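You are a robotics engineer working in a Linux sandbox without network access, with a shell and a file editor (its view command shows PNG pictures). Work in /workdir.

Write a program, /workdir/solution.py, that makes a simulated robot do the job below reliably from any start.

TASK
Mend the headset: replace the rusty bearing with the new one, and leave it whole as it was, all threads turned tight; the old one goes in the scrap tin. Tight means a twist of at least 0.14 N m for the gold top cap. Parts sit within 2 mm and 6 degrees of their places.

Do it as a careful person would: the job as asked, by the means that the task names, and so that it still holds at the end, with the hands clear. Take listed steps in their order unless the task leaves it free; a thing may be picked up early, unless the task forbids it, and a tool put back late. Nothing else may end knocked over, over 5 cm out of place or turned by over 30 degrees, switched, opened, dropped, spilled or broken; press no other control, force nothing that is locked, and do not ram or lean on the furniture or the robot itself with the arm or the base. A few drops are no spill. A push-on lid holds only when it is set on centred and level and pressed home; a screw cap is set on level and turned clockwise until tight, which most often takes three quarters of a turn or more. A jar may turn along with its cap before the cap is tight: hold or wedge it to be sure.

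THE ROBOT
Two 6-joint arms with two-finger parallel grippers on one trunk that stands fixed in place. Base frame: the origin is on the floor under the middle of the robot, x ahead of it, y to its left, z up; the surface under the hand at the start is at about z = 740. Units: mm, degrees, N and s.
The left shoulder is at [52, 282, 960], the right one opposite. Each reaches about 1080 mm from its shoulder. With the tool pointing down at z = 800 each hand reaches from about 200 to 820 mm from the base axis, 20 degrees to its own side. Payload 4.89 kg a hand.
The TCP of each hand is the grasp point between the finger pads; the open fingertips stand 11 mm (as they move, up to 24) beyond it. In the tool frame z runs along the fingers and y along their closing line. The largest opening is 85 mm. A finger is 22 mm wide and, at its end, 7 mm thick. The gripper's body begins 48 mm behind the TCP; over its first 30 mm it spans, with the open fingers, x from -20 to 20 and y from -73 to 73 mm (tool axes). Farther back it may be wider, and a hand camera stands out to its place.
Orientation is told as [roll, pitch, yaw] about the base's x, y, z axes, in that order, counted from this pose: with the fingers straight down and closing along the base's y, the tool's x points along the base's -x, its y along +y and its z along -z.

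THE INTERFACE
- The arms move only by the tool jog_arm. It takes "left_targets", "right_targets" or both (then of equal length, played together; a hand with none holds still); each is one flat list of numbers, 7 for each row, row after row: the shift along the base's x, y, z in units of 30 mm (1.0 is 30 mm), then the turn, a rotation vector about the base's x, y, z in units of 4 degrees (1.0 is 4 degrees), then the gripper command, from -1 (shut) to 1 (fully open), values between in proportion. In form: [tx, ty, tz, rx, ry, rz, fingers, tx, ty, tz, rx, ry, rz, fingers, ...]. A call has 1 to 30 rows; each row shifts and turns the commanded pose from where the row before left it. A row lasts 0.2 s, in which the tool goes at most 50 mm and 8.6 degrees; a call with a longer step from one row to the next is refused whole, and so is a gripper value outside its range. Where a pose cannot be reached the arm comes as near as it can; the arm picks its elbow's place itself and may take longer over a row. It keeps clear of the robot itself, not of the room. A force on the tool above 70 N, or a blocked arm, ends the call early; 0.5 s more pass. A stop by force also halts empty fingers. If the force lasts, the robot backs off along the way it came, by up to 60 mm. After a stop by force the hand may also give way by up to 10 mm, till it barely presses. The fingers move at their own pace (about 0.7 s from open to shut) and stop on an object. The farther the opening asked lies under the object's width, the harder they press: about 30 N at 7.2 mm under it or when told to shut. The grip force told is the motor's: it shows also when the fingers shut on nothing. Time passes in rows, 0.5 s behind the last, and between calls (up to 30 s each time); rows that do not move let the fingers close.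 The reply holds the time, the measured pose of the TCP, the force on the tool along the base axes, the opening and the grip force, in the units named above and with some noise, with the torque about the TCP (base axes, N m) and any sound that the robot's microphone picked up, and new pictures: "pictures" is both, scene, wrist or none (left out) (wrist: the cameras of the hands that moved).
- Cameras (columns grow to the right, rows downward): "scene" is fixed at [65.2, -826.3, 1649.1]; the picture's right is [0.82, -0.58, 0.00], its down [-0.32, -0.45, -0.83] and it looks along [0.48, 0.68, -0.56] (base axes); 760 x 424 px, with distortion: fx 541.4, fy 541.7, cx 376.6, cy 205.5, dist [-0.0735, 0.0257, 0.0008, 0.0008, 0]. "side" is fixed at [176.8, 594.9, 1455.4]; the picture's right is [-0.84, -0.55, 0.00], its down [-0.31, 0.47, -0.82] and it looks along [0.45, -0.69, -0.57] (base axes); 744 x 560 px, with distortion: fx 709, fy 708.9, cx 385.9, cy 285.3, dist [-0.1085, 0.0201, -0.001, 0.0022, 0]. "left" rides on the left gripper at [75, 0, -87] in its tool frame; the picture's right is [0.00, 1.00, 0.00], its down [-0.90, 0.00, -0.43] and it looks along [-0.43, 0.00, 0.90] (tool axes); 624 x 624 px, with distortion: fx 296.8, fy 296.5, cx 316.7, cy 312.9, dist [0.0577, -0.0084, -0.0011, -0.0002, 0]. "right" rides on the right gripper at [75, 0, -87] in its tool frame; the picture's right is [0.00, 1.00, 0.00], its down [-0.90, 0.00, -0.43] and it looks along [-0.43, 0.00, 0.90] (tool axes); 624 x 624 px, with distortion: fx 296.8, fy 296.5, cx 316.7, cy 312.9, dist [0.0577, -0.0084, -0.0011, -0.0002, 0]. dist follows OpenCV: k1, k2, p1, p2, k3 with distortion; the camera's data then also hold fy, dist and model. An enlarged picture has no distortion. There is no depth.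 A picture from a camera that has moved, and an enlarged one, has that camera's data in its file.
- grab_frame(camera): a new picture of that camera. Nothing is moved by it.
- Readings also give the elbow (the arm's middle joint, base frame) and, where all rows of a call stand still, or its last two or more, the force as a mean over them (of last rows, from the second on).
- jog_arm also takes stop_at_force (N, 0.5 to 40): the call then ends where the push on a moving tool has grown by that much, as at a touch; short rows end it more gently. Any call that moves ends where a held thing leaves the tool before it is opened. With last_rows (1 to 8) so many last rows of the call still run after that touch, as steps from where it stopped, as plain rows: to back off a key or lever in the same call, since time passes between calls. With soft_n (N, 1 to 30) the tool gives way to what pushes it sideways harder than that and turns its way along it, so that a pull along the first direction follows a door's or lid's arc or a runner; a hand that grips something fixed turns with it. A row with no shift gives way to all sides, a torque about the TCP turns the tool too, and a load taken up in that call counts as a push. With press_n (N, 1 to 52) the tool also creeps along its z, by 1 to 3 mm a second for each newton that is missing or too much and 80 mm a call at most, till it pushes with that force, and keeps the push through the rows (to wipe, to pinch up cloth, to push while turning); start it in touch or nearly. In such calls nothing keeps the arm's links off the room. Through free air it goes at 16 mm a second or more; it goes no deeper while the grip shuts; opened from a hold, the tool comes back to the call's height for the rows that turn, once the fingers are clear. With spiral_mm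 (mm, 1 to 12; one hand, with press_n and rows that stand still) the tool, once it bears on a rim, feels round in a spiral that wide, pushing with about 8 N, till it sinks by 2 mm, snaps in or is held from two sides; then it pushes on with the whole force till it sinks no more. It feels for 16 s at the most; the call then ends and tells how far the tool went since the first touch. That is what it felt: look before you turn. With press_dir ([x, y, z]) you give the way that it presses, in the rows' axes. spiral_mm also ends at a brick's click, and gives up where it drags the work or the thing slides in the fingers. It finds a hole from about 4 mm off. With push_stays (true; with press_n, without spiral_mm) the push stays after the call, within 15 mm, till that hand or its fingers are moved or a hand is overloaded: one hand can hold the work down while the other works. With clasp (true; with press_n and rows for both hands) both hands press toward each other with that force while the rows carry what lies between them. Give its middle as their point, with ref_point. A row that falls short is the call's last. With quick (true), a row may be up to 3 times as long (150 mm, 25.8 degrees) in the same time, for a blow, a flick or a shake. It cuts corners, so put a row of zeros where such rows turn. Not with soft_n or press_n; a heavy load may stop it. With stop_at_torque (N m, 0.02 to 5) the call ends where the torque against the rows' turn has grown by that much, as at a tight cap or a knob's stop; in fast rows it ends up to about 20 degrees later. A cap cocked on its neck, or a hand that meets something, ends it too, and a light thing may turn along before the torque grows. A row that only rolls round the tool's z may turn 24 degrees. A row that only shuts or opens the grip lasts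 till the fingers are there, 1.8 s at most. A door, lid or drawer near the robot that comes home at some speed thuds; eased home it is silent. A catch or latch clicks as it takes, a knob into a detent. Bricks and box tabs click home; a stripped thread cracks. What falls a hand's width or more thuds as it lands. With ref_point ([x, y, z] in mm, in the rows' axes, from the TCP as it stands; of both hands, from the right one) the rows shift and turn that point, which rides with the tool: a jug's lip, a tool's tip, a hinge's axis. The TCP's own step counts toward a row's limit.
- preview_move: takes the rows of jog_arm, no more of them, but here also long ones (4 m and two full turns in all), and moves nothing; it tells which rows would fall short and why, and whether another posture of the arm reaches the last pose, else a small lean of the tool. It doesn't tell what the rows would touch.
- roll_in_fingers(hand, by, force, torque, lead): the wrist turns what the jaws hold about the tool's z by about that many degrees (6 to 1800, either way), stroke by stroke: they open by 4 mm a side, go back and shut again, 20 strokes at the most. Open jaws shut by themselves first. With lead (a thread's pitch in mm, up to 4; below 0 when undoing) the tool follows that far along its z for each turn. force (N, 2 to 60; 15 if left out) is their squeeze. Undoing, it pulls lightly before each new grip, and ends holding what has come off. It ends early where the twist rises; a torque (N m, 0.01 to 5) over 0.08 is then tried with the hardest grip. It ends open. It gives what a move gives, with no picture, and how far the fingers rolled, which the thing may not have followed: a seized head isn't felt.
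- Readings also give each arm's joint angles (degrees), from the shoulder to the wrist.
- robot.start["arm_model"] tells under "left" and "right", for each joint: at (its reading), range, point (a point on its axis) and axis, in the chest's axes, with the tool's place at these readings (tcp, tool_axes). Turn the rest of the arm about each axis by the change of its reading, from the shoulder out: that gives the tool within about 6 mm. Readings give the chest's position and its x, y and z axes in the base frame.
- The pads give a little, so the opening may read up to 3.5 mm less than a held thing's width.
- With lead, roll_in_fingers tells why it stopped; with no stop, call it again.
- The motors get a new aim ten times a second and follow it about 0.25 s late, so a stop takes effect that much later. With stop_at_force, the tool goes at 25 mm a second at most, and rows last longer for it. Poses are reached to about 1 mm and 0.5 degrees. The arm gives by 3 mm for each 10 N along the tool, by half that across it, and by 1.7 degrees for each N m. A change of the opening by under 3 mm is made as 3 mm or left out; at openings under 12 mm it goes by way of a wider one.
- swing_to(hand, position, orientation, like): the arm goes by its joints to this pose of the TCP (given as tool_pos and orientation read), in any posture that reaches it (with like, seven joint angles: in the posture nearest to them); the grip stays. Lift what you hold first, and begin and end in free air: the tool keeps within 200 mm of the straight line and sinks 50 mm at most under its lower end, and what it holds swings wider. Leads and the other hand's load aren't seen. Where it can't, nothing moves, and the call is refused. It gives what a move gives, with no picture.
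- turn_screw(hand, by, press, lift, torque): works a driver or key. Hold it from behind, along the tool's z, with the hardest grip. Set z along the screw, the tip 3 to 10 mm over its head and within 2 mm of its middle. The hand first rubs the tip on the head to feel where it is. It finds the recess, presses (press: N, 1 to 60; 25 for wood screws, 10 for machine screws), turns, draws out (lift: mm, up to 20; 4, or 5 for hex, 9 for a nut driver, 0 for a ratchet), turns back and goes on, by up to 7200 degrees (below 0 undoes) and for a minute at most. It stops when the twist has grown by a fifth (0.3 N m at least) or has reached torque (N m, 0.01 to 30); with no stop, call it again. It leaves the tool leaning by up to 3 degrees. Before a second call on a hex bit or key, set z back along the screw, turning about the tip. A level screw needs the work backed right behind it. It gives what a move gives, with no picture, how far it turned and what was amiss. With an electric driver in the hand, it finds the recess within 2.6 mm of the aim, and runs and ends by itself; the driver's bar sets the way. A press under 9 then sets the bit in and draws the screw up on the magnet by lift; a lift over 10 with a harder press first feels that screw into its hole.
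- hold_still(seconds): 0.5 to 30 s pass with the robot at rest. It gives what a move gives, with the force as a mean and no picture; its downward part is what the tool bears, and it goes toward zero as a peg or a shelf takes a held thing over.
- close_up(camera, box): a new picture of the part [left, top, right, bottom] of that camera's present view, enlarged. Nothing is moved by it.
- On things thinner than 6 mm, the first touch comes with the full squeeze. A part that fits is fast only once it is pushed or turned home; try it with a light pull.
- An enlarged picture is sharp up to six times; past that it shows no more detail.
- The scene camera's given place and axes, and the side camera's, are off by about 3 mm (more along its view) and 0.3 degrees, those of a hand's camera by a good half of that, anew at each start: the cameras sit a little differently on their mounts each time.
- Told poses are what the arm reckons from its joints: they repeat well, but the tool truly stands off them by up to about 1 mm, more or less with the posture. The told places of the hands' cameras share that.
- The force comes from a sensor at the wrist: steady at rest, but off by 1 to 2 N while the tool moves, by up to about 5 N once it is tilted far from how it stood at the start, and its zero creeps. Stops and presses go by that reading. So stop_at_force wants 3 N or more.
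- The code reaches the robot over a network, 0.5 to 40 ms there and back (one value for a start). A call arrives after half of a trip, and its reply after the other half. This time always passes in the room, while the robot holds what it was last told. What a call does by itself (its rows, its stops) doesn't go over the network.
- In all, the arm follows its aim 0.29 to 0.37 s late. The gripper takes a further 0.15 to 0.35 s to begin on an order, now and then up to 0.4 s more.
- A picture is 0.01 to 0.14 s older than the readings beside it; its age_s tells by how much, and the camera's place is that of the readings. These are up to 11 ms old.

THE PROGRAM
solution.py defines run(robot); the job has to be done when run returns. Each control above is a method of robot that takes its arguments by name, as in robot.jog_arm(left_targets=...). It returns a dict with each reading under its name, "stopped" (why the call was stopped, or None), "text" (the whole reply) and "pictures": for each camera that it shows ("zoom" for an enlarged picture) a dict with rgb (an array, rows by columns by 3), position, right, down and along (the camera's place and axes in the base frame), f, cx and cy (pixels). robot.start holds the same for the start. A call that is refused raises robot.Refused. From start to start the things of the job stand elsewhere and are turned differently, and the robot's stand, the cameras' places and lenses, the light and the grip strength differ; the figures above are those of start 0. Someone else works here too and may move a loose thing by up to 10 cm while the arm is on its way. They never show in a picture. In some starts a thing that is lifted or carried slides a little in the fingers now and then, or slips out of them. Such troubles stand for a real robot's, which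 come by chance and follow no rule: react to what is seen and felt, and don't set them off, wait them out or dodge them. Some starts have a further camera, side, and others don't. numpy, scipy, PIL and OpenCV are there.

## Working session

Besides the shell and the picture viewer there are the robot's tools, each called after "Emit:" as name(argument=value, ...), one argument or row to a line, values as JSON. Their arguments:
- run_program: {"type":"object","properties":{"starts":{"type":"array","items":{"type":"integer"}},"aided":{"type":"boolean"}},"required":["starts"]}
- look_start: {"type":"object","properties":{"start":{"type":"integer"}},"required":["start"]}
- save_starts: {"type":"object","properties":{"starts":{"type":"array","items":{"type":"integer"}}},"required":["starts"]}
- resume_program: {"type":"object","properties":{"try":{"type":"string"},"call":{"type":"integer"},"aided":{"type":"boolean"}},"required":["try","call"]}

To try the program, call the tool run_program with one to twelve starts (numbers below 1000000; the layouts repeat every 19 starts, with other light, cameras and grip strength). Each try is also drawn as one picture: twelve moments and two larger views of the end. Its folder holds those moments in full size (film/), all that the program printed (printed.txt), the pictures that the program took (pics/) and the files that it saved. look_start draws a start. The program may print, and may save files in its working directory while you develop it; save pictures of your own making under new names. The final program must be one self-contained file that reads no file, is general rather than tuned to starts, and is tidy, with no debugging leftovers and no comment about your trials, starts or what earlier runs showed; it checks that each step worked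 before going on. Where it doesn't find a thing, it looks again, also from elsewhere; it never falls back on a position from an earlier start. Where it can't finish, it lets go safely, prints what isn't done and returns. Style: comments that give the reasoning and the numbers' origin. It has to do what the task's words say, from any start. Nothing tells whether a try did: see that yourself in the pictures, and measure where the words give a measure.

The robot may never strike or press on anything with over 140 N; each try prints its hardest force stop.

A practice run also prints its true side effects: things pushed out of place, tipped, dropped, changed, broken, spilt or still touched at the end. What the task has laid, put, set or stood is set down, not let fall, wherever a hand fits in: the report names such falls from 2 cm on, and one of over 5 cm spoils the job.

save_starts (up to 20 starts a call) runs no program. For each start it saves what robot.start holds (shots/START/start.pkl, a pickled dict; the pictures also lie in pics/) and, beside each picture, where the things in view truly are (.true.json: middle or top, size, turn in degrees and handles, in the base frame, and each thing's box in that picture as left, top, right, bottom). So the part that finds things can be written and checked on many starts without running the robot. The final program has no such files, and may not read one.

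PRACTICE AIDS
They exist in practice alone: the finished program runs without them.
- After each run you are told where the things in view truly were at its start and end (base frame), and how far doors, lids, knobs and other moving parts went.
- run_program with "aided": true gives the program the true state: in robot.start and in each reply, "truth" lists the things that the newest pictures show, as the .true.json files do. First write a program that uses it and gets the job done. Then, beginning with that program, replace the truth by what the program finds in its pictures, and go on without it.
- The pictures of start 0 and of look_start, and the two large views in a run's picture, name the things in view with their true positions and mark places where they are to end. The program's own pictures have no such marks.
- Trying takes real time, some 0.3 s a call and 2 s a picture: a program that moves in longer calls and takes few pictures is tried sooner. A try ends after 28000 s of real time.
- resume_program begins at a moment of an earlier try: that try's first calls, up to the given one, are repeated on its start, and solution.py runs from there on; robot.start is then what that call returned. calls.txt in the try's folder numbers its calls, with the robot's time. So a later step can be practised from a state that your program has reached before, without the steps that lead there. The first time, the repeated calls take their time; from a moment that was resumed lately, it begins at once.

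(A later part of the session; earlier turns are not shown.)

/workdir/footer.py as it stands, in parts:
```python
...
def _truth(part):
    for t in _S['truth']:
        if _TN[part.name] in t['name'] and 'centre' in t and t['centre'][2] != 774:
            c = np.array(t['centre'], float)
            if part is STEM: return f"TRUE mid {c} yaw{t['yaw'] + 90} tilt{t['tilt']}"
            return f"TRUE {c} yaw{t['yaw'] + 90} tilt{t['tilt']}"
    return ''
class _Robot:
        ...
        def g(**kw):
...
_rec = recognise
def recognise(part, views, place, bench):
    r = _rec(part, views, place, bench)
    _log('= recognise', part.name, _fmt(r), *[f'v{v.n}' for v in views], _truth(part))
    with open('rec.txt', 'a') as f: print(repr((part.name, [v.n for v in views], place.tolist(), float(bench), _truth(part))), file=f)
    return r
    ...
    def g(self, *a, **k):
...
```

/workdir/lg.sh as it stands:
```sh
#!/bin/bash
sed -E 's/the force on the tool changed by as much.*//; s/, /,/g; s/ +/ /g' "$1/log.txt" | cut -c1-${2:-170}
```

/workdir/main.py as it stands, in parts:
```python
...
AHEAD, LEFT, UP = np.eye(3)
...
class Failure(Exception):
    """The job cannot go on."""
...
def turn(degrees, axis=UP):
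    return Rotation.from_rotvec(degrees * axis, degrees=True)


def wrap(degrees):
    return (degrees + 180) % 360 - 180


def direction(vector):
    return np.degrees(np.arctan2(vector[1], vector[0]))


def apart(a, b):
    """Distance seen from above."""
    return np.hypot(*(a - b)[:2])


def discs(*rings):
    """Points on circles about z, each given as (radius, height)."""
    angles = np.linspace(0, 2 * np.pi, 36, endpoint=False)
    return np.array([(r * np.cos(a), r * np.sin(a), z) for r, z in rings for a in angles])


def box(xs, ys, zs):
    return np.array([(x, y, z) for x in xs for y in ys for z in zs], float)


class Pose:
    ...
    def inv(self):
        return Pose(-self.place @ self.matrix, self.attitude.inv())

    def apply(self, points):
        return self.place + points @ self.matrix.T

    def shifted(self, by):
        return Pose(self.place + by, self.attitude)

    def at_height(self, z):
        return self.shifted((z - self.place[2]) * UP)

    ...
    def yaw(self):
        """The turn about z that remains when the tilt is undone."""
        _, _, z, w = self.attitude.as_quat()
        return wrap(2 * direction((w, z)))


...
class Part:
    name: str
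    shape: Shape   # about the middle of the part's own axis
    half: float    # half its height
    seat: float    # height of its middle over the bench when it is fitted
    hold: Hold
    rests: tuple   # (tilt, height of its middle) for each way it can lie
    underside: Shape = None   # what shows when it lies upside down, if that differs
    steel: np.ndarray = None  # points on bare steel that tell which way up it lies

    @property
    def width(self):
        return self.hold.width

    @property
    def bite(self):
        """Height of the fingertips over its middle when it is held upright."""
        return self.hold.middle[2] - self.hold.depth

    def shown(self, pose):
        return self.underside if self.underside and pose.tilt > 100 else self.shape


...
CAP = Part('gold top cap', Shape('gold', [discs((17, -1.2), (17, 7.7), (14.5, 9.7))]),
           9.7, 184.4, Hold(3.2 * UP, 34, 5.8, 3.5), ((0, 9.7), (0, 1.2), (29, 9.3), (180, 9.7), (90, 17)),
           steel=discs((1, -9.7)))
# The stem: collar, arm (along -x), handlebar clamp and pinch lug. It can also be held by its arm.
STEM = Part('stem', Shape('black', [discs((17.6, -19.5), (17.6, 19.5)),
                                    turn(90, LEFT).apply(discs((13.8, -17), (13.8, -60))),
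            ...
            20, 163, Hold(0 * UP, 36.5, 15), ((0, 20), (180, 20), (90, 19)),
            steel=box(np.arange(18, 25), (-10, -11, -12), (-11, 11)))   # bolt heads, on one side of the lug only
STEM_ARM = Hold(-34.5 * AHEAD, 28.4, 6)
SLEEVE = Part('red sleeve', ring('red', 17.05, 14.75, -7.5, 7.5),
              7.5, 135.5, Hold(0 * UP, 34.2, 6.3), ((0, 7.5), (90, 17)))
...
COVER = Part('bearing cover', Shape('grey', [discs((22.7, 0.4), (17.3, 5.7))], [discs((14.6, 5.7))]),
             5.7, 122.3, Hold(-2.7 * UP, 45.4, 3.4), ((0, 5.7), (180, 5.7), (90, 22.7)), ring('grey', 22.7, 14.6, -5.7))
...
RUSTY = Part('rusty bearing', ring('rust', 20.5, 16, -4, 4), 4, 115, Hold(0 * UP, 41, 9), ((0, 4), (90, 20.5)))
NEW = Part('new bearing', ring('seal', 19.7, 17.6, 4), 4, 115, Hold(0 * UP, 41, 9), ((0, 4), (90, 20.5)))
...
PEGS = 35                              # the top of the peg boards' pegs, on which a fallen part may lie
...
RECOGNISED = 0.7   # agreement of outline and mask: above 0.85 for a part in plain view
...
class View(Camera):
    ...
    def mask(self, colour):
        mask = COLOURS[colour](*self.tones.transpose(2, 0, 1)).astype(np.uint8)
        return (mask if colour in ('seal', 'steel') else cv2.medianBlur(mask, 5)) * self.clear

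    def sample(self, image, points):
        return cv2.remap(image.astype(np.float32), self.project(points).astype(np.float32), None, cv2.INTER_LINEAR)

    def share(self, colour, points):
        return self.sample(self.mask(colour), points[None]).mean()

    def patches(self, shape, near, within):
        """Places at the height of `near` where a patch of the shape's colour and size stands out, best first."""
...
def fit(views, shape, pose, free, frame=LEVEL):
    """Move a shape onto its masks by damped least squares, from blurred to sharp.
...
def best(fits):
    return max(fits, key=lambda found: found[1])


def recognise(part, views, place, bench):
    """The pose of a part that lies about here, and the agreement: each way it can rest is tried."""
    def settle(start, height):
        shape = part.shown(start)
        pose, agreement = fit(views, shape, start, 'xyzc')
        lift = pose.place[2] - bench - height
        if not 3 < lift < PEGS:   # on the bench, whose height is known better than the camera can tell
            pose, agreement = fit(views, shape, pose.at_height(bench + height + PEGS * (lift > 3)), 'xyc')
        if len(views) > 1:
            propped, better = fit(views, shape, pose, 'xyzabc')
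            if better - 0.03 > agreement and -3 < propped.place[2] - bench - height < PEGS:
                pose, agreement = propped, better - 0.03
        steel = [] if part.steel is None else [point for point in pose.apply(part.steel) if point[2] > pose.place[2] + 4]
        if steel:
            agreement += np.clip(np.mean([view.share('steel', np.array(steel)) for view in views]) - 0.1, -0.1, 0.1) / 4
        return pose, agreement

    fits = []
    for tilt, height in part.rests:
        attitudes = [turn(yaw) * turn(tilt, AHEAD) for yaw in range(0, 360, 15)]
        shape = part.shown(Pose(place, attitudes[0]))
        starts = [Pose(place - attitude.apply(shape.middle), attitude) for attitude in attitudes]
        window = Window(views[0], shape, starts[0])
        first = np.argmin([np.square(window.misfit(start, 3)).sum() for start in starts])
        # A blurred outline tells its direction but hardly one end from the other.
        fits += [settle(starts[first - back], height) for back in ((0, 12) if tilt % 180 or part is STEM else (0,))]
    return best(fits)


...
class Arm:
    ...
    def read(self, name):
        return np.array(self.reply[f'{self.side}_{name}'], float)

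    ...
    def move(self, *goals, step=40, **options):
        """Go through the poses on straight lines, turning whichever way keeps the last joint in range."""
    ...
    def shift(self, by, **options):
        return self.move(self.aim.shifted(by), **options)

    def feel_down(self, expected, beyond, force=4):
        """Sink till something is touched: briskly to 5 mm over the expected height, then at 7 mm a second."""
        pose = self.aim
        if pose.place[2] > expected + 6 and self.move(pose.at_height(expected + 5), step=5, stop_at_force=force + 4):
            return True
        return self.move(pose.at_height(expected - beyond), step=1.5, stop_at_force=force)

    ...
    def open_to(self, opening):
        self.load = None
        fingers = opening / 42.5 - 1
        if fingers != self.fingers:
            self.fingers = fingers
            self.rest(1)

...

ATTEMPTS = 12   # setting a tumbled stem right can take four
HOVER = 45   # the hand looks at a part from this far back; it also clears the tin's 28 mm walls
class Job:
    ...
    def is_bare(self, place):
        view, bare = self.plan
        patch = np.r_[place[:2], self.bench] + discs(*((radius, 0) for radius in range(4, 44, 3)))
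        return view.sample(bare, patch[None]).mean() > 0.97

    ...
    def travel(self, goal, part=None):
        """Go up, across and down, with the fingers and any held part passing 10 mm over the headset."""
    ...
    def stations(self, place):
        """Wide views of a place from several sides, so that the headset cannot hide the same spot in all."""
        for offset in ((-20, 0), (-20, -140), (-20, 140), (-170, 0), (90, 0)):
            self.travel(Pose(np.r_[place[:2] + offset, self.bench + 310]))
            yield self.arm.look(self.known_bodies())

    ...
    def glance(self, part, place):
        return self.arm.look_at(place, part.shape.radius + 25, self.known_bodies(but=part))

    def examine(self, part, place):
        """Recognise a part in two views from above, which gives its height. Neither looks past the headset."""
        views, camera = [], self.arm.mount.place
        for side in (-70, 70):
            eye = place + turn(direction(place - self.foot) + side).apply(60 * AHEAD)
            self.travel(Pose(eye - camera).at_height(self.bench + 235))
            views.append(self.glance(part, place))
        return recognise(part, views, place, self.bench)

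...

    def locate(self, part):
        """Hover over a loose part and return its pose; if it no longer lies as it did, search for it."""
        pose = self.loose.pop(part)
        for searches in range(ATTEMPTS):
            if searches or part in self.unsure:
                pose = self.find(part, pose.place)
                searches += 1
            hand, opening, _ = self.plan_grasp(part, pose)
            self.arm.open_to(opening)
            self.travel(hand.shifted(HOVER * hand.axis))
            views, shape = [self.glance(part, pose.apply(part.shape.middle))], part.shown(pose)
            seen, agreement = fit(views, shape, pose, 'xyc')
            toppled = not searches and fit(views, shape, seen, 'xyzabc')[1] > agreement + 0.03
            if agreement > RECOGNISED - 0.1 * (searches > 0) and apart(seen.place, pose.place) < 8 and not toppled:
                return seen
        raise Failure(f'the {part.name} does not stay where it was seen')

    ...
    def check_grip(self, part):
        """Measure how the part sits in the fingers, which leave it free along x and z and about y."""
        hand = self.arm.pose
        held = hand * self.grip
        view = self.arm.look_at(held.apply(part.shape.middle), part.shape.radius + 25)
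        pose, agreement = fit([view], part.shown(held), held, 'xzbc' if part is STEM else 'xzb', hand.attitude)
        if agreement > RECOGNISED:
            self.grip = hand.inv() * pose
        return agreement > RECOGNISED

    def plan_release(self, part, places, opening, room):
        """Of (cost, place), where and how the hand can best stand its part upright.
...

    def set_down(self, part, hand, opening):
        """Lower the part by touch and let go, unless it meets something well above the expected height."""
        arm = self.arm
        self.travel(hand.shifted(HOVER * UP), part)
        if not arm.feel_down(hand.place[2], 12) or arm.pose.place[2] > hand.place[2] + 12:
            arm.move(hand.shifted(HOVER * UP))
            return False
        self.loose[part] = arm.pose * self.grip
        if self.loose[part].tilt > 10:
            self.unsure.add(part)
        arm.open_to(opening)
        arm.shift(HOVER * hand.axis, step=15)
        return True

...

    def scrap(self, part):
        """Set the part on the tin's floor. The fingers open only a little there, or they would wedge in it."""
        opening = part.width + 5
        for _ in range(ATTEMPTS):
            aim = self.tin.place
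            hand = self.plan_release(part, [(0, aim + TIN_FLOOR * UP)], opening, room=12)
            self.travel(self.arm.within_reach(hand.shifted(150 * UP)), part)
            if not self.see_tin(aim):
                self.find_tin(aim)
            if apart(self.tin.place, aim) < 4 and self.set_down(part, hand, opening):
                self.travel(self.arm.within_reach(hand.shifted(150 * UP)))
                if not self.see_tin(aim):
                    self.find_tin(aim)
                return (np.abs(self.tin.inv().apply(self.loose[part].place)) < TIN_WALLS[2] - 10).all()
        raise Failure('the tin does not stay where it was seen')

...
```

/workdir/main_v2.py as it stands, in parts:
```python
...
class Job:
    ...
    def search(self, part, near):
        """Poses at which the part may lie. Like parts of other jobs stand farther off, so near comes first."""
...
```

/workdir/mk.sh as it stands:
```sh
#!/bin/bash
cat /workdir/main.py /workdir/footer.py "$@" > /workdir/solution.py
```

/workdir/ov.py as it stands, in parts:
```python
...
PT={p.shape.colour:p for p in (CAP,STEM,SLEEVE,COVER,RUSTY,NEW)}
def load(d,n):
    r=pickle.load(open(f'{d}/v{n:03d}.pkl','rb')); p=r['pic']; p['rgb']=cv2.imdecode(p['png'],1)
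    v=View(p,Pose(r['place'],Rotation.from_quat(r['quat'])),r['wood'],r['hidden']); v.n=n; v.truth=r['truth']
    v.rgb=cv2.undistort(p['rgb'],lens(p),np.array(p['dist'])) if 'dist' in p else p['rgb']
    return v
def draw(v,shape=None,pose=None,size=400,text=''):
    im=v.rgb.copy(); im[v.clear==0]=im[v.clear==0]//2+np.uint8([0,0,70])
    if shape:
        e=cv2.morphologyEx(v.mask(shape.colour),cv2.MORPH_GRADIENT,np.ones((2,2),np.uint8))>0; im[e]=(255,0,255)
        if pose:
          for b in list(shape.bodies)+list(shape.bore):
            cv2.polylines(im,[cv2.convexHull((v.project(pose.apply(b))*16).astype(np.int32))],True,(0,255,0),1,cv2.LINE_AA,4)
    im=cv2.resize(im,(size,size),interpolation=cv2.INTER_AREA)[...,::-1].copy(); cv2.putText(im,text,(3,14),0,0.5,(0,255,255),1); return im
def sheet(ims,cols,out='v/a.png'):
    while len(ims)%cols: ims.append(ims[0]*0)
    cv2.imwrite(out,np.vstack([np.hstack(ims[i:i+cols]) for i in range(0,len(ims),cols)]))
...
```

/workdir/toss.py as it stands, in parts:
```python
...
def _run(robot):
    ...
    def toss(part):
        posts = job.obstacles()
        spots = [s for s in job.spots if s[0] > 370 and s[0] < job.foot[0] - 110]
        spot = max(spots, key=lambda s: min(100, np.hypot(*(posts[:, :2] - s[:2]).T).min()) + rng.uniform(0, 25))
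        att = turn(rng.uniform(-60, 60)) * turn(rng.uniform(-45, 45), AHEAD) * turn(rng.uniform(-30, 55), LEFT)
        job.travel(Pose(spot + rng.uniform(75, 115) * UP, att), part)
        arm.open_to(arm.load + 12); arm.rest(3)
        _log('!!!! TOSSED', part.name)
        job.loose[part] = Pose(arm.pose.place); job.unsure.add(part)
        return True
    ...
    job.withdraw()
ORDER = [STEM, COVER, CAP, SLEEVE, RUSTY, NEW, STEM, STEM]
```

View /workdir/v/a.png

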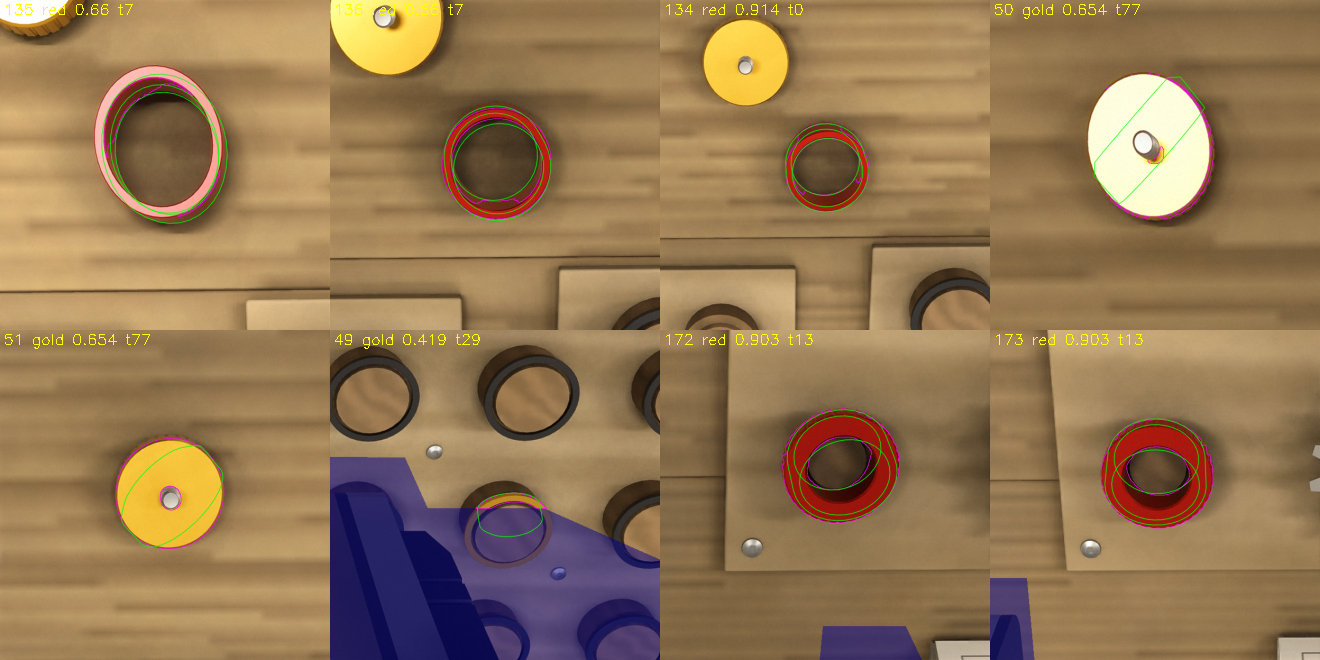

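```bash
cd /workdir && cp main.py main_v3.py && python3 - <<'E'
s=open('main.py').read()
def rep(a,b):
    global s
    assert s.count(a)==1,(s.count(a),a)
    s=s.replace(a,b)
rep("""    steel: np.ndarray = None  # points on bare steel that tell which way up it lies
""","""    steel: tuple = ()         # points on bare steel and points beside it, which tell which way up it lies
""")
rep("steel=discs((1, -9.7)))","steel=(discs((1, -9.7)), discs((12, -1.2))))   # its stud")
rep("""            steel=box(np.arange(18, 25), (-10, -11, -12), (-11, 11)))   # bolt heads, on one side of the lug only
""","""            steel=(BOLT_HEADS, BOLT_HEADS * (1, -1, 1)))
""")
rep("""STEM = Part('stem',""","""BOLT_HEADS = box(np.arange(18, 25), (-10, -11, -12), (-11, 11))   # on one side of the lug only
STEM = Part('stem',""")
a=s.index("def recognise("); b=s.index("    fits = []\n    for tilt, height in part.rests")
s=s[:a]+'''def recognise(part, views, place, bench, raised):
    """The pose of a part that lies about here, and the agreement: each way it can rest is tried.

    It lies on the bench or on something that is `raised` that much at most.
    """
    def settle(start, height):
        shape = part.shown(start)
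        pose, agreement = fit(views, shape, start, 'xyzc')
        lift = pose.place[2] - bench - height
        if not 3 < lift < raised:   # the bench's height is known better than the camera can tell it
            pose, agreement = fit(views, shape, pose.at_height(bench + height + raised * (lift > 3)), 'xyc')
        if len(views) > 1:
            propped, better = fit(views, shape, pose, 'xyzabc')
            if better - 0.04 > agreement and -6 < propped.place[2] - bench - height < raised + 6:
                pose, agreement = propped, better - 0.04
        if part.steel:
            marks, beside = (points[points[:, 2] > pose.place[2]] for points in map(pose.apply, part.steel))
            if len(marks) and len(beside):
                contrast = np.mean([view.share('steel', marks) - view.share('steel', beside) for view in views])
                agreement += np.clip(contrast - 0.05, -0.1, 0.1) / 4
        return pose, agreement

'''+s[b:]
a=s.index("    def examine("); b=s.index("    def locate(")
s=s[:a]+'''    def identify(self, part, views, place):
        return recognise(part, views, place, self.bench, 0 if self.is_bare(place) else PEGS)

    def examine(self, part, place):
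        """Recognise a part in two views, which gives its height.

        They slant from the robot's side, since the lamp glares from above, and do not look past the headset.
        """
        def blocked(side):
            return apart(place, self.foot) < 170 and abs(wrap(side - direction(self.foot - place))) < 40

        views = []
        self.arm.open_to(85)
        for side in sorted((145, 215, 100, 260), key=blocked)[:2]:
            self.travel(Pose(place + turn(side).apply(90 * AHEAD), turn(side - 180)).at_height(self.bench + 225))
            views.append(self.glance(part, place))
        return self.identify(part, views, place)

    def find(self, part, near):
        """Search the bench for a part. Like parts of other jobs stand farther off, so near comes first."""
        for within, needed in ((220, 0.82), (450, 0.88), (220, RECOGNISED)):
            for view in self.stations(near):
                places = view.patches(part.shape, np.r_[near[:2], self.bench + 2 * part.half], within)[:4]
                hints = [self.identify(part, [self.glance(part, place)], place) for place in places]
                for hint, agreement in sorted(hints, key=lambda found: -found[1]):
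                    if agreement > needed - 0.2:
                        pose, agreement = self.examine(part, hint.apply(part.shape.middle))
                        if agreement > needed:
                            return pose
        raise Failure(f'the {part.name} is nowhere to be seen')

'''+s[b:]
rep("""                pose = self.find(part, pose.place)
                searches += 1
""","""                pose = self.find(part, pose.place)
                searches += 1
                (self.unsure.add if pose.tilt > 45 else self.unsure.discard)(part)
""")
rep("""        if agreement > RECOGNISED:
            self.grip = hand.inv() * pose
        return agreement > RECOGNISED
""","""        seen = agreement > RECOGNISED and np.linalg.norm(pose.place - held.place) < 16
        if seen:
            self.grip = hand.inv() * pose
        return seen
""")
a=s.index("    def set_down("); b=s.index("    def scrap(")
s=s[:a]+'''    def set_down(self, part, hand, opening, early=12):
        """Lower the part by touch and let go, unless it meets something that much above the expected height."""
        arm = self.arm
        self.travel(hand.shifted(HOVER * UP), part)
        if not arm.feel_down(hand.place[2], 35) or arm.pose.place[2] > hand.place[2] + early:
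            arm.move(hand.shifted(HOVER * UP))
            return False
        self.loose[part] = arm.pose * self.grip
        if self.loose[part].tilt > 10 or abs(arm.pose.place[2] - hand.place[2]) > 6:
            self.unsure.add(part)
        arm.open_to(opening)
        arm.shift(HOVER * hand.axis, step=15)
        return True

    def lay_aside(self, part):
        """If the part comes to rest too early at one spot after another, it is the part that hangs low."""
        opening, spots = self.arm.load + 10, self.spots
        for early in (12, 12, HOVER):
            places = [((apart(spot, self.foot) + (spot - self.foot)[0] / 2) / 20, spot) for spot in spots]
            hand = self.plan_release(part, places, opening, room=30)
            if self.set_down(part, hand, opening, early):
                return True
            spots = [spot for spot in spots if apart(spot, (hand * self.grip).place) > 50] or spots
        raise Failure(f'there is no room to lay the {part.name} down')

'''+s[b:]
open('main.py','w').write(s)
f=open('footer.py').read()
f=f.replace("def recognise(part, views, place, bench):\n    r = _rec(part, views, place, bench)","def recognise(part, views, place, bench, raised):\n    r = _rec(part, views, place, bench, raised)").replace("float(bench), _truth(part)","float(bench), raised, _truth(part)")
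open('footer.py','w').write(f)
t=open('toss.py').read()
t=t.replace("rng.uniform(75, 115) * UP, att)","rng.uniform(60, 95) * UP, att)").replace("rng.uniform(-45, 45), AHEAD) * turn(rng.uniform(-30, 55), LEFT)","rng.uniform(-25, 25), AHEAD) * turn(rng.uniform(-30, 40), LEFT)")
t=t.replace("ORDER = [STEM, COVER, CAP, SLEEVE, RUSTY, NEW, STEM, STEM]","ORDER = [STEM, COVER, CAP, SLEEVE, RUSTY, NEW]")
open('toss.py','w').write(t)
E
sed -i 's/^ATTEMPTS = 12 /ATTEMPTS = 12 /' main.py; ./mk.sh toss.py; echo "ATTEMPTS = 6" >> solution.py; python3 -c "import main"
```

```text
(no output)
```

Emit:
run_program(
  starts=[35,36,43],
  aided=true,
)

```text
start 35: the program ran to its end; ended at 555 s after 362 calls; force stops 0; side effects: none; picture: runs/022_start35/film.png
truly, at the start (base frame, mm): green head tube middle [805.0, 25.0, 815.0], turned -90.0 degrees; new bearing middle [788.0, -87.0, 762.0], turned -90.0 degrees; black bearing cover middle [805.0, 25.0, 862.0], turned -90.0 degrees; red steerer sleeve middle [805.0, 25.0, 875.0], turned -90.0 degrees; short black stem middle [773.0, 25.0, 903.0], turned -90.0 degrees; gold top cap middle [805.0, 25.0, 924.0], turned -90.0 degrees; rusty bearing middle [805.0, 25.0, 855.0], turned -90.0 degrees; scrap tin top [665.0, 13.0, 744.0], turned 120.0 degrees
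truly, at the end (base frame, mm): green head tube middle [805.0, 25.0, 815.0], turned -90.0 degrees; new bearing middle [806.0, -166.0, 744.0], turned -66.0 degrees; black bearing cover middle [583.0, -35.0, 746.0], turned 25.0 degrees; red steerer sleeve middle [709.0, 188.0, 747.0], turned -13.0 degrees; short black stem middle [679.0, -141.0, 760.0], turned -90.0 degrees; gold top cap middle [582.0, 83.0, 750.0], turned -25.0 degrees; rusty bearing middle [642.0, 187.0, 744.0], turned -94.0 degrees; scrap tin top [665.0, 13.0, 744.0], turned 120.0 degrees; scrap tin middle [665.0, 13.0, 754.0], turned 120.0 degrees; black cog spacer middle [775.0, 310.0, 761.0], turned -90.0 degrees
t 555.0 calls 362 views 81 cpu 38

start 36: the program ran to its end; ended at 755 s after 489 calls; force stops 0; side effects: none; picture: runs/022_start36/film.png
truly, at the start (base frame, mm): green head tube middle [755.0, 375.0, 815.0], turned -90.0 degrees; new bearing middle [738.0, 263.0, 762.0], turned -90.0 degrees; black bearing cover middle [755.0, 375.0, 862.0], turned -90.0 degrees; red steerer sleeve middle [755.0, 375.0, 875.0], turned -90.0 degrees; short black stem middle [723.0, 375.0, 903.0], turned -90.0 degrees; gold top cap middle [755.0, 375.0, 924.0], turned -90.0 degrees; scrap tin top [820.0, 199.0, 744.0], turned -87.0 degrees
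truly, at the end (base frame, mm): green head tube middle [755.0, 375.0, 815.0], turned -90.0 degrees; new bearing middle [524.0, 374.0, 744.0], turned -90.0 degrees; black bearing cover middle [555.0, 259.0, 746.0], turned -177.0 degrees; red steerer sleeve middle [609.0, 335.0, 747.0], turned -81.0 degrees; short black stem middle [593.0, 449.0, 760.0], turned -89.0 degrees; gold top cap middle [638.0, 575.0, 750.0], turned -67.0 degrees; rusty bearing middle [658.0, 209.0, 744.0], turned -130.0 degrees; scrap tin top [820.0, 199.0, 744.0], turned -87.0 degrees; scrap tin middle [820.0, 199.0, 754.0], turned -87.0 degrees; black cog spacer middle [725.0, 660.0, 761.0], turned -90.0 degrees
t 755.2 calls 489 views 143 cpu 79

start 43: the program ran to its end; ended at 920 s after 571 calls; force stops 0; side effects: none; picture: runs/022_start43/film.png
truly, at the start (base frame, mm): green head tube middle [705.0, 25.0, 815.0], turned -90.0 degrees; new bearing middle [688.0, -87.0, 762.0], turned -90.0 degrees; black bearing cover middle [705.0, 25.0, 862.0], turned -90.0 degrees; red steerer sleeve middle [705.0, 25.0, 875.0], turned -90.0 degrees; short black stem middle [673.0, 25.0, 903.0], turned -90.0 degrees; gold top cap middle [705.0, 25.0, 924.0], turned -90.0 degrees; scrap tin top [631.0, -183.0, 744.0], turned -1.0 degrees
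truly, at the end (base frame, mm): green head tube middle [705.0, 25.0, 815.0], turned -90.0 degrees; new bearing middle [475.0, 26.0, 751.0], turned -139.0 degrees; black bearing cover middle [506.0, 140.0, 746.0], turned -114.0 degrees; red steerer sleeve middle [555.0, 26.0, 747.0], turned -60.0 degrees; short black stem middle [476.0, -81.0, 760.0], turned -87.0 degrees; gold top cap middle [499.0, 25.0, 750.0], turned -162.0 degrees; rusty bearing middle [599.0, 132.0, 744.0], turned -113.0 degrees; scrap tin top [631.0, -183.0, 744.0], turned -1.0 degrees; scrap tin middle [631.0, -183.0, 754.0], turned -1.0 degrees; black cog spacer middle [675.0, 310.0, 761.0], turned -90.0 degrees
FAILED the stem did not get there in 6 attempts
FAILED the gold top cap does not stay where it was seen
t 920.4 calls 571 views 153 cpu 110
```

```bash
cd /workdir && cat > tl.sh <<'E'
#!/bin/bash
# compact recovery log
./lg.sh $1 400 | grep -E '!!!!|= recognise.*v[0-9]+ v[0-9]+|RAISED|passed its|< press_stack|check_grip False|set_down False' | grep -v -E '< (lay_aside|bring_over|slide_on|screw_on|carry|scrap) RAISED' | sed -E 's/grip <\[([^]]*)\]/g[\1]/; s/abs <[^>]*> //; s/gold top cap/cap/; s/red sleeve/slv/; s/bearing cover/cov/; s/rusty bearing/rus/; s/new bearing/new/; s/< //; s/= recognise/R/; s/ c[0-9]+ / /; s/!!!! //; s/ +/ /g' | awk -v a=${2:-0} -v b=${3:-99999} '$1>=a && $1<=b' | cut -c1-130
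E
for s in 35 36 43; do echo == $s; ./tl.sh runs/022_start$s; done
```

```text
== 35
 22.0 R new (<[788. -88.1 761. ] yaw1.2 tilt0.0> 0.84) v14 v15 TRUE [788. -87. 762.] yaw0.0 tilt0
 232.7 TOSSED stem
 243.3 R stem (<[ 676.9 -182.5 760.5] yaw42.9 tilt0.0> 0.94) v28 v29 TRUE mid [ 654. -203. 760.] yaw44.0 tilt0
 259.0 HELD stem True TRUE mid [ 654. -203. 804.] yaw44.0 tilt0
 288.3 TOSSED cov
 300.6 R cov (<[605.3 -83. 746.2] yaw13.0 tilt0.0> 0.97) v39 v40 TRUE [606. -82. 746.] yaw66.0 tilt0
 314.8 HELD cov True TRUE [606. -82. 790.] yaw66.0 tilt1
 343.4 TOSSED cap
 352.8 R cap (<[541.6 153.7 741.7] yaw18.8 tilt0.0> 0.98) v47 v48 TRUE [542. 154. 741.] yaw109.0 tilt0
 366.0 HELD cap True TRUE [542. 154. 794.] yaw110.0 tilt8
 394.4 TOSSED slv
 403.6 R slv (<[637.6 234.3 748. ] yaw15.8 tilt0.0> 0.95) v56 v57 TRUE [638. 235. 747.] yaw2.0 tilt0
 419.1 HELD slv True TRUE [638. 235. 792.] yaw2.0 tilt0
 449.3 TOSSED rus
 459.7 R rus (<[616.4 209.2 744.5] yaw-1.6 tilt0.0> 0.94) v65 v66 TRUE [617. 209. 744.] yaw11.0 tilt0
 473.7 HELD rus True TRUE [617. 209. 789.] yaw11.0 tilt0
 497.1 R new (<[788. -87.3 761.3] yaw1.2 tilt0.0> 0.91) v72 v73 TRUE [788. -87. 762.] yaw0.0 tilt0
 516.2 TOSSED new
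 524.2 R new (<[ 594.2 -105.4 744.5] yaw2.2 tilt0.0> 0.92) v78 v79 TRUE [ 595. -105. 744.] yaw-4.0 tilt0
 538.5 HELD new True TRUE [ 594. -105. 789.] yaw-4.0 tilt0
== 36
 20.7 R new (<[737.9 261.5 761.8] yaw0.6 tilt0.0> 0.82) v13 v14 TRUE [738. 263. 762.] yaw0.0 tilt0
 28.2 R new (<[737.7 261.6 761.9] yaw1.5 tilt0.0> 0.78) v15 v16 TRUE [738. 263. 762.] yaw0.0 tilt0
 37.1 R new (<[737.8 261.8 761.9] yaw1.2 tilt0.0> 0.71) v19 v20 TRUE [738. 263. 762.] yaw0.0 tilt0
 46.9 R new (<[738.2 261.9 761.3] yaw24.1 tilt1.3> 0.76) v23 v24 TRUE [738. 263. 762.] yaw0.0 tilt0
 56.4 R new (<[737.9 261.8 762.1] yaw-0.1 tilt0.0> 0.72) v28 v29 TRUE [738. 263. 762.] yaw0.0 tilt0
 64.1 R new (<[738.2 261.8 761.8] yaw-1.5 tilt0.0> 0.76) v30 v31 TRUE [738. 263. 762.] yaw0.0 tilt0
 73.5 R new (<[738. 261.8 761.7] yaw-1.4 tilt0.0> 0.77) v34 v35 TRUE [738. 263. 762.] yaw0.0 tilt0
 84.1 R new (<[737.8 261.9 762.3] yaw-0.4 tilt0.0> 0.80) v40 v41 TRUE [738. 263. 762.] yaw0.0 tilt0
 92.7 R new (<[737.7 261.5 762.3] yaw-1.1 tilt0.0> 0.80) v44 v45 TRUE [738. 263. 762.] yaw0.0 tilt0
 102.5 R new (<[738.2 261.8 761.5] yaw24.2 tilt1.3> 0.75) v48 v49 TRUE [738. 263. 762.] yaw0.0 tilt0
 111.4 R new (<[738.4 262. 760.7] yaw1.1 tilt0.0> 0.81) v52 v53 TRUE [738. 263. 762.] yaw0.0 tilt0
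 122.2 R new (<[738. 261.7 761.7] yaw0.8 tilt0.0> 0.78) v58 v59 TRUE [738. 263. 762.] yaw0.0 tilt0
 131.1 R new (<[738.3 261.8 761.5] yaw-0.3 tilt0.0> 0.72) v62 v63 TRUE [738. 263. 762.] yaw0.0 tilt0
 341.1 R stem (<[572.9 482.1 759.9] yaw-0.0 tilt0.0> 0.96) v74 v75 TRUE mid [540. 482. 760.] yaw0.0 tilt0
 362.7 TOSSED stem
 373.9 R stem (<[632.9 547.1 759.9] yaw58.6 tilt0.0> 0.93) v81 v82 TRUE mid [615. 520. 760.] yaw59.0 tilt0
 390.3 HELD stem True TRUE mid [615. 519. 804.] yaw60.0 tilt0
 421.5 TOSSED cov
 430.6 R cov (<[598.1 533.8 745.6] yaw13.7 tilt180.0> 0.94) v89 v90 TRUE [598. 533. 746.] yaw124.0 tilt180
 445.6 HELD cov False TRUE [598. 533. 790.] yaw124.0 tilt180
 471.2 R cov (<[569.6 207.7 745.6] yaw14.7 tilt0.0> 0.96) v98 v99 TRUE [569. 207. 746.] yaw-86.0 tilt0
 485.4 HELD cov True TRUE [569. 208. 791.] yaw-86.0 tilt1
 514.3 TOSSED cap
 524.6 R cap (<[590. 559.3 749.6] yaw-0.0 tilt180.0> 1.01) v107 v108 TRUE [589. 559. 750.] yaw-6.0 tilt180
 540.0 check_grip False v110 a0.09 g[ 6.9 -0. -18.3] yaw-162.5 tilt119.9> TRUE [589. 559. 795.] yaw-6.0 tilt180
 540.0 HELD cap False TRUE [589. 559. 795.] yaw-6.0 tilt180
 563.0 R cap (<[630.1 575. 741.1] yaw-1.2 tilt0.0> 0.98) v114 v115 TRUE [630. 574. 741.] yaw23.0 tilt0
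 577.9 HELD cap True TRUE [629. 575. 795.] yaw23.0 tilt7
 606.8 TOSSED slv
 615.2 R slv (<[623.2 355.2 747.4] yaw13.0 tilt0.0> 0.93) v122 v123 TRUE [623. 355. 747.] yaw9.0 tilt0
 629.7 HELD slv True TRUE [623. 355. 793.] yaw9.0 tilt0
 659.1 TOSSED rus
 669.8 R rus (<[642.2 169.2 743.9] yaw0.8 tilt0.0> 0.92) v131 v132 TRUE [641. 168. 744.] yaw-39.0 tilt0
 684.3 HELD rus True TRUE [641. 169. 789.] yaw-39.0 tilt0
 714.0 TOSSED new
 724.9 R new (<[538. 364.3 743.9] yaw0.7 tilt0.0> 0.86) v140 v141 TRUE [537. 363. 744.] yaw-44.0 tilt0
 738.8 HELD new True TRUE [537. 364. 789.] yaw-44.0 tilt0
== 43
 16.9 R new (<[687.9 -85.8 763.4] yaw0.4 tilt0.0> 0.85) v11 v12 TRUE [688. -87. 762.] yaw0.0 tilt0
 226.8 TOSSED stem
 242.3 R stem (<[519.1 -11.4 764.4] yaw164.9 tilt42.5> 0.75) v26 v27 TRUE mid [538. -31. 760.] yaw56.0 tilt90
 252.8 R stem (<[564.1 -47.7 759.3] yaw-35.2 tilt90.0> 0.90) v28 v29 TRUE mid [538. -31. 760.] yaw56.0 tilt90
 270.0 check_grip False v31 a0.98 g[ 33.7 0.1 -18.3] yaw0.1 tilt70.0> TRUE mid [539. -29. 805.] yaw77.0 tilt91
 270.0 HELD stem False TRUE mid [539. -29. 805.] yaw77.0 tilt91
 296.5 R stem (<[503.1 -77.6 760.3] yaw14.3 tilt180.0> 0.95) v36 v37 TRUE mid [471. -86. 760.] yaw194.0 tilt180
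 311.2 HELD stem False TRUE mid [471. -85. 804.] yaw196.0 tilt180
 337.1 R stem (<[ 444.9 -102.2 760.3] yaw-165.9 tilt0.0> 0.91) v44 v45 TRUE mid [475. -95. 759.] yaw-75.0 tilt90
 352.6 pick_up RAISED Slipped()
 367.3 R stem (<[ 444.7 -101.5 760.3] yaw-166.5 tilt0.0> 0.91) v50 v51 TRUE mid [475. -95. 759.] yaw-74.0 tilt90
 382.3 check_grip False v53 a0.95 g[-33.9 -0.1 -18.8] yaw-179.8 tilt0.3> TRUE mid [475. -95. 804.] yaw-79.0 tilt90
 382.3 HELD stem False TRUE mid [475. -95. 804.] yaw-79.0 tilt90
 413.0 pick_up RAISED Slipped()
 430.0 R stem (<[477.1 -69.1 759.3] yaw-179.5 tilt90.0> 0.93) v59 v60 TRUE mid [506. -70. 759.] yaw92.0 tilt90
 445.6 HELD stem False TRUE mid [506. -71. 804.] yaw108.0 tilt89
 460.5 FAILED the stem did not get there in 6 attempts
 484.6 TOSSED cov
 496.5 R cov (<[502.3 139.5 746. ] yaw3.3 tilt0.0> 0.97) v70 v71 TRUE [502. 139. 746.] yaw-25.0 tilt0
 510.5 HELD cov True TRUE [502. 139. 791.] yaw-24.0 tilt0
 531.3 R cap (<[518. 35.1 741.5] yaw11.1 tilt0.0> 0.98) v77 v78 TRUE [518. 34. 741.] yaw70.0 tilt0
 551.5 TOSSED cap
 560.0 R cap (<[468. 57.3 750. ] yaw12.5 tilt180.0> 0.98) v83 v84 TRUE [469. 57. 741.] yaw60.0 tilt0
 576.7 HELD cap False TRUE [469. 58. 795.] yaw60.0 tilt8
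 599.0 R cap (<[500.3 22.9 750. ] yaw0.1 tilt180.0> 1.01) v89 v90 TRUE [500. 22. 750.] yaw-72.0 tilt180
 611.9 pick_up RAISED Slipped()
 626.0 R cap (<[500.5 22.9 750. ] yaw0.6 tilt180.0> 1.01) v94 v95 TRUE [500. 22. 750.] yaw-72.0 tilt180
 643.3 R cap (<[500.4 22.8 750. ] yaw0.4 tilt180.0> 1.01) v99 v100 TRUE [500. 22. 750.] yaw-72.0 tilt180
 660.3 R cap (<[500.3 22.5 750. ] yaw-1.6 tilt180.0> 1.01) v104 v105 TRUE [500. 22. 750.] yaw-72.0 tilt180
 677.4 R cap (<[500.4 22.8 750. ] yaw0.8 tilt180.0> 1.01) v109 v110 TRUE [500. 22. 750.] yaw-72.0 tilt180
 694.6 R cap (<[500.6 23.1 750. ] yaw-0.5 tilt180.0> 1.01) v114 v115 TRUE [500. 22. 750.] yaw-72.0 tilt180
 711.2 R cap (<[500.5 22.7 750. ] yaw0.5 tilt180.0> 1.01) v119 v120 TRUE [500. 22. 750.] yaw-72.0 tilt180
 716.8 locate RAISED Failure('the cap does not stay where it was seen')
 716.8 pick_up RAISED Failure('the cap does not stay where it was seen')
 716.8 FAILED the cap does not stay where it was seen
 736.9 TOSSED slv
 745.7 R slv (<[529.7 34. 753.9] yaw55.2 tilt111.0> 0.87) v126 v127 TRUE [530. 33. 753.] yaw14.0 tilt21
 760.9 HELD slv False TRUE [529. 34. 798.] yaw7.0 tilt23
 782.0 R slv (<[566.5 28.3 747.8] yaw12.5 tilt0.0> 0.94) v132 v133 TRUE [566. 28. 747.] yaw30.0 tilt0
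 796.1 HELD slv True TRUE [566. 28. 792.] yaw30.0 tilt0
 825.2 TOSSED rus
 837.9 R rus (<[581.5 245.7 744.3] yaw13.3 tilt0.0> 0.93) v142 v143 TRUE [581. 245. 744.] yaw-22.0 tilt0
 852.7 HELD rus True TRUE [581. 245. 789.] yaw-22.0 tilt0
 882.9 TOSSED new
 892.7 R new (<[569.6 242.9 744.3] yaw4.6 tilt0.0> 0.91) v150 v151 TRUE [570. 242. 744.] yaw-52.0 tilt0
 906.2 HELD new True TRUE [569. 243. 789.] yaw-52.0 tilt0
```

```bash
cd /workdir && python3 - <<'E'
from ov import *
import subprocess
ims=[]
def add(d,ns):
    F=[l.split() for l in open(d+'/fits.txt')]
    for n in ns:
        v=load(d,n); f=[x for x in F if int(x[0])==n]
        x=max(f,key=lambda x:float(x[-1])); q=np.array(x[3:],float); po=Pose(q[:3],Rotation.from_quat(q[3:7])); ims.append(draw(v,PT[x[1]].shown(po),po,330,f'{n} {x[1]} {x[-1]} t{po.tilt:.0f}'))
add('runs/022_start36',[13,14,19,20])
add('runs/022_start43',[44,45,83,84,91,96,26,27])
sheet(ims,4)
E
```

```text
(no output)
```

View /workdir/v/a.png

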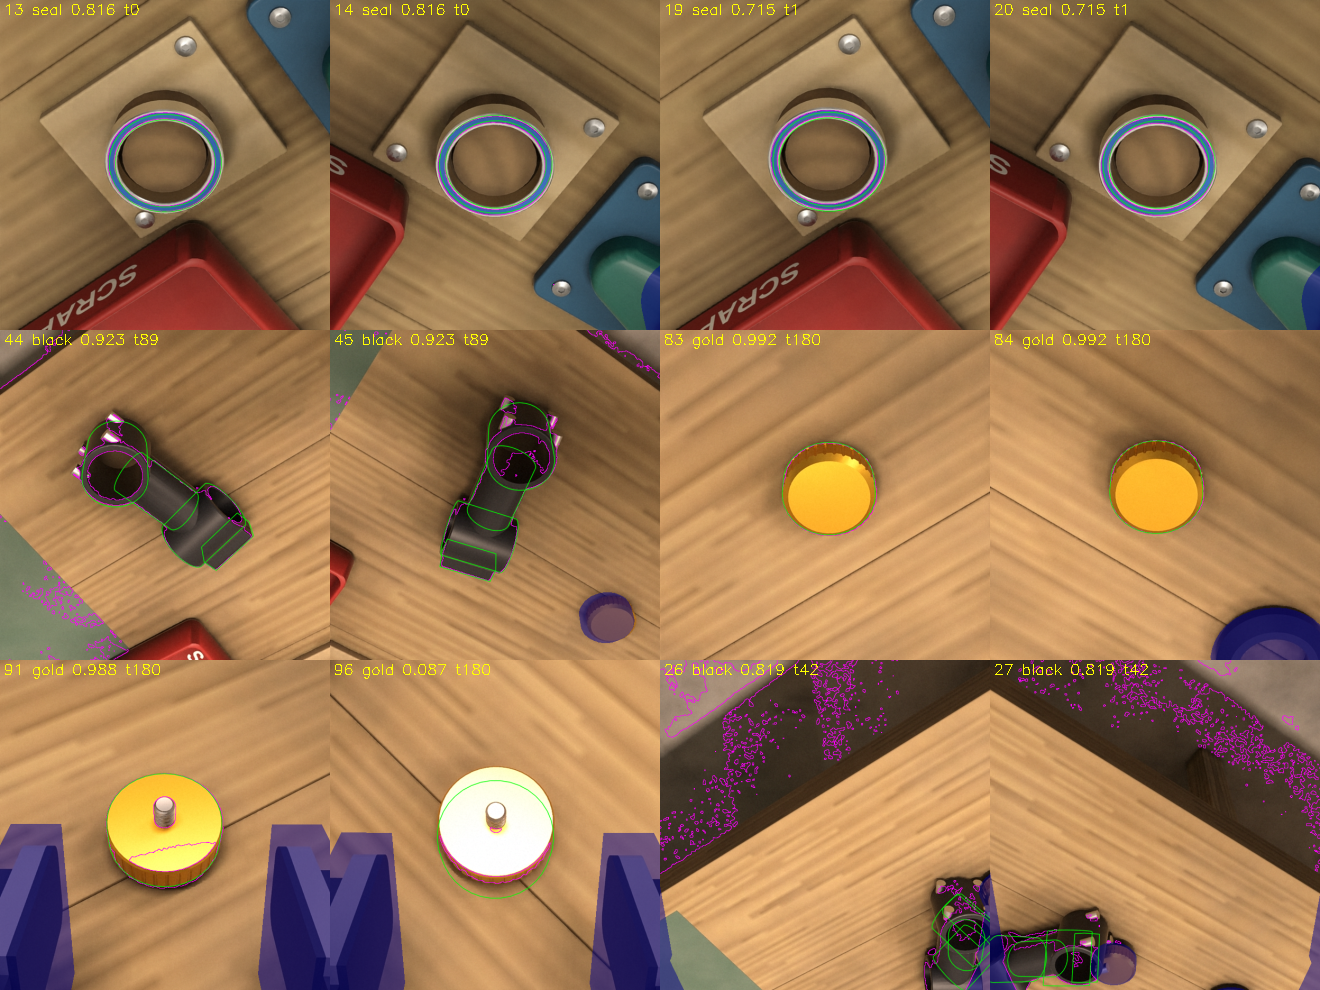

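```bash
cd /workdir && python3 - <<'E'
from ov import *
import ast,re
np.set_printoptions(suppress=True,precision=2,linewidth=200)
g=np.mgrid[-102:36:1.,-24:25:1.,-24:25:1.].reshape(3,-1).T
acc=[];
for d,ns,tilt in [('runs/022_start35',[28,29],0),('runs/022_start36',[74,75],0),('runs/022_start36',[81,82],0),('runs/022_start43',[36,37],180),('runs/022_start43',[28,29],90),('runs/022_start43',[59,60],90)]:
    L=[l for l in open(d+'/log.txt') if '= recognise stem' in l and f'v{ns[0]} v{ns[1]}' in l][0]
    m=re.search(r'<\[([^\]]*)\] yaw(\S+) tilt',L); pl=np.array(m[1].split(),float); yaw=float(m[2])
    V=[load(d,n) for n in ns]
    c=[fit(V,STEM.shape,Pose(pl,turn(y)*turn(tilt,AHEAD)),'xyzc') for y in range(0,360,30)]
    po,a=best(c)
    s=np.min([np.concatenate([v.sample(v.mask('steel'),po.apply(g[i:i+30000])[None])[0] for i in range(0,len(g),30000)]) for v in V],0)
    pts=g[s>0.9]
    from scipy.cluster.hierarchy import fclusterdata
    print(d,ns,tilt,round(a,3),po.place)
    if len(pts)>1:
      k=fclusterdata(pts,2.1,'distance')
      for i in set(k):
        if (k==i).sum()>12: print('   ',(k==i).sum(),pts[k==i].mean(0),np.ptp(pts[k==i],axis=0))
E
./lg.sh runs/022_start43 150 | awk '($1>=599 && $1<=613)||($1>=395&&$1<=414)' | grep -v '= recog'
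```

```text
runs/022_start35 [28, 29] 0 0.926 [ 676.39 -182.38  762.22]
    163 [-83.77  13.6   13.6 ] [ 8.  3. 12.]
    149 [-83.13 -14.67  12.81] [ 7.  4. 11.]
runs/022_start36 [74, 75] 0 0.948 [572.   482.07 762.49]
    216 [-83.95 -13.88  13.73] [10.  4. 12.]
    207 [-84.05  14.25  13.91] [10.  4. 10.]
runs/022_start36 [81, 82] 0 0.926 [631.86 547.09 761.96]
    318 [-84.32 -13.51  15.52] [ 8.  9. 19.]
    292 [-84.7   14.39  15.68] [ 8.  6. 19.]
runs/022_start43 [36, 37] 180 0.937 [502.17 -77.49 762.45]
    190 [-84.4   13.72 -13.6 ] [ 9.  3. 11.]
    162 [-84.3  -14.46 -13.99] [ 9.  3. 10.]
runs/022_start43 [28, 29] 90 0.907 [563.36 -47.44 761.08]
    247 [22.57  9.57  9.12] [11. 17.  6.]
    201 [22.27  9.51 -8.62] [11. 18.  6.]
runs/022_start43 [59, 60] 90 0.942 [476.06 -69.05 762.16]
    61 [-85.21  16.36  14.43] [ 8. 10.  3.]
    40 [-85.62  16.45 -13.9 ] [7. 9. 2.]
 395.6 c239 . l 1 [505.8,-69.3,779.2] [0.1,0.0,-180.0] F [0.0,-0.9,0.5] Tz 0.02 w 40.0 j6 -144.0 
 397.0 c240 . l 4 [505.9,-69.4,823.9] [0.1,0.1,-180.0] F [0.1,-0.4,-0.3] Tz -0.02 w 40.0 j6 -144.0 
 397.0 c240 < set_down True 
 397.0 c240 < lay_aside True 
 397.0 c240 > pick_up stem
 397.0 c240 > locate stem
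 397.0 c240 > plan_grasp stem <[539.7 -69.2 760.4] yaw0.2 tilt0.3>
 397.0 c240 < plan_grasp (<[539.8 -69.2 768.9] yaw0.2 tilt0.3> 50.50 w36.5) 
 398.2 c241 . l 1 [505.9,-69.5,823.9] [0.1,0.1,-180.0] F [0.1,-0.6,-0.3] Tz -0.01 w 50.9 j6 -144.0 
 405.0 c242 . l 30 [540.5,-69.9,848.9] [-0.1,0.4,0.0] F [0.2,0.1,0.1] Tz 0.02 w 50.9 j6 34.2 
 405.8 c243 . l 1 [540.2,-69.9,814.0] [0.0,0.5,0.0] F [0.0,0.1,1.2] Tz 0.01 w 50.9 j6 34.2 
 405.8 c244 < locate <[538.8 -69.2 760.4] yaw0.7 tilt0.3> v54 a0.94 TRUE mid [507. -70. 759.] yaw95.0 tilt90
 405.8 c244 > plan_grasp stem <[538.8 -69.2 760.4] yaw0.7 tilt0.3>
 405.8 c244 < plan_grasp (<[538.9 -69.2 768.9] yaw0.7 tilt0.3> 50.50 w36.5) 
 406.9 c245 . l 1 [539.0,-68.9,814.2] [0.0,0.4,0.5] F [0.2,0.4,0.4] Tz 0.01 w 50.9 j6 34.7 
 407.9 c246 . l 2 {'stop_at_force': 8} [539.2,-69.7,806.0] [0.0,0.4,0.5] F [-0.9,-0.1,0.5] Tz 0.0 w 50.9 j6 34.7 
 411.1 c247 . l 13 {'stop_at_force': 5} [539.4,-69.2,769.2] [0.0,0.4,0.5] F [-0.5,-0.6,0.1] Tz 0.02 w 50.9 j6 34.7 
 413.0 c248 . l 1 [539.4,-69.2,769.2] [0.0,0.4,0.5] F [-0.6,-0.4,0.2] Tz 0.01 w 39.7 j6 34.7 
 413.0 c248 < pick_up RAISED Slipped()
 413.0 c248 > recover stem
 599.0 c366 . l 9 [427.8,-28.7,965.3] [0.1,-0.3,35.0] F [0.0,1.5,0.7] Tz 0.0 w 85.1 j6 72.5 
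 599.0 c367 < find <[500.3 22.9 750. ] yaw0.1 tilt180.0> 
 599.0 c367 > plan_grasp gold top cap <[500.3 22.9 750. ] yaw0.1 tilt180.0>
 599.0 c367 < plan_grasp (<[510.6 17. 765.2] yaw-30.1 tilt60.0> 48 w34) 
 602.0 c368 . l 1 [427.9,-28.2,965.5] [0.1,-0.3,34.9] F [0.1,1.1,0.5] Tz -0.01 w 48.3 j6 72.3 
 607.0 c369 . l 21 [544.1,-2.4,788.4] [0.4,59.9,-29.7] F [-2.8,-2.0,-0.7] Tz -0.36 w 48.3 j6 -0.2 
 607.0 c370 < locate <[501. 22. 750.] yaw0.1 tilt180.0> v91 a0.99 TRUE [500. 22. 750.] yaw-72.0 tilt180
 607.0 c370 > plan_grasp gold top cap <[501. 22. 750.] yaw0.1 tilt180.0>
 607.0 c370 < plan_grasp (<[511.3 16. 765.2] yaw-30.1 tilt60.0> 48 w34) 
 608.0 c371 . l 1 [545.6,-3.3,788.5] [0.4,59.8,-29.7] F [-3.5,-2.3,-0.1] Tz -0.46 w 48.3 j6 -0.2 
 609.3 c372 . l 3 {'stop_at_force': 8} [532.4,3.9,779.4] [0.4,59.8,-29.7] F [-2.7,-1.9,-0.3] Tz -0.32 w 48.3 j6 -0.2 
 611.9 c373 . l 10 {'stop_at_force': 5} [515.1,14.2,772.3] [0.4,58.9,-29.6] F [-3.9,-1.9,-1.7] Tz -0.41 w 48.3 j6 -0.2 
 611.9 c373 < pick_up RAISED Slipped()
 611.9 c373 > recover gold top cap
 612.8 c374 . l 1 [515.1,14.1,772.2] [0.4,58.9,-29.6] F [-3.4,-2.2,-0.7] Tz -0.42 w 48.3 j6 -0.2 
```

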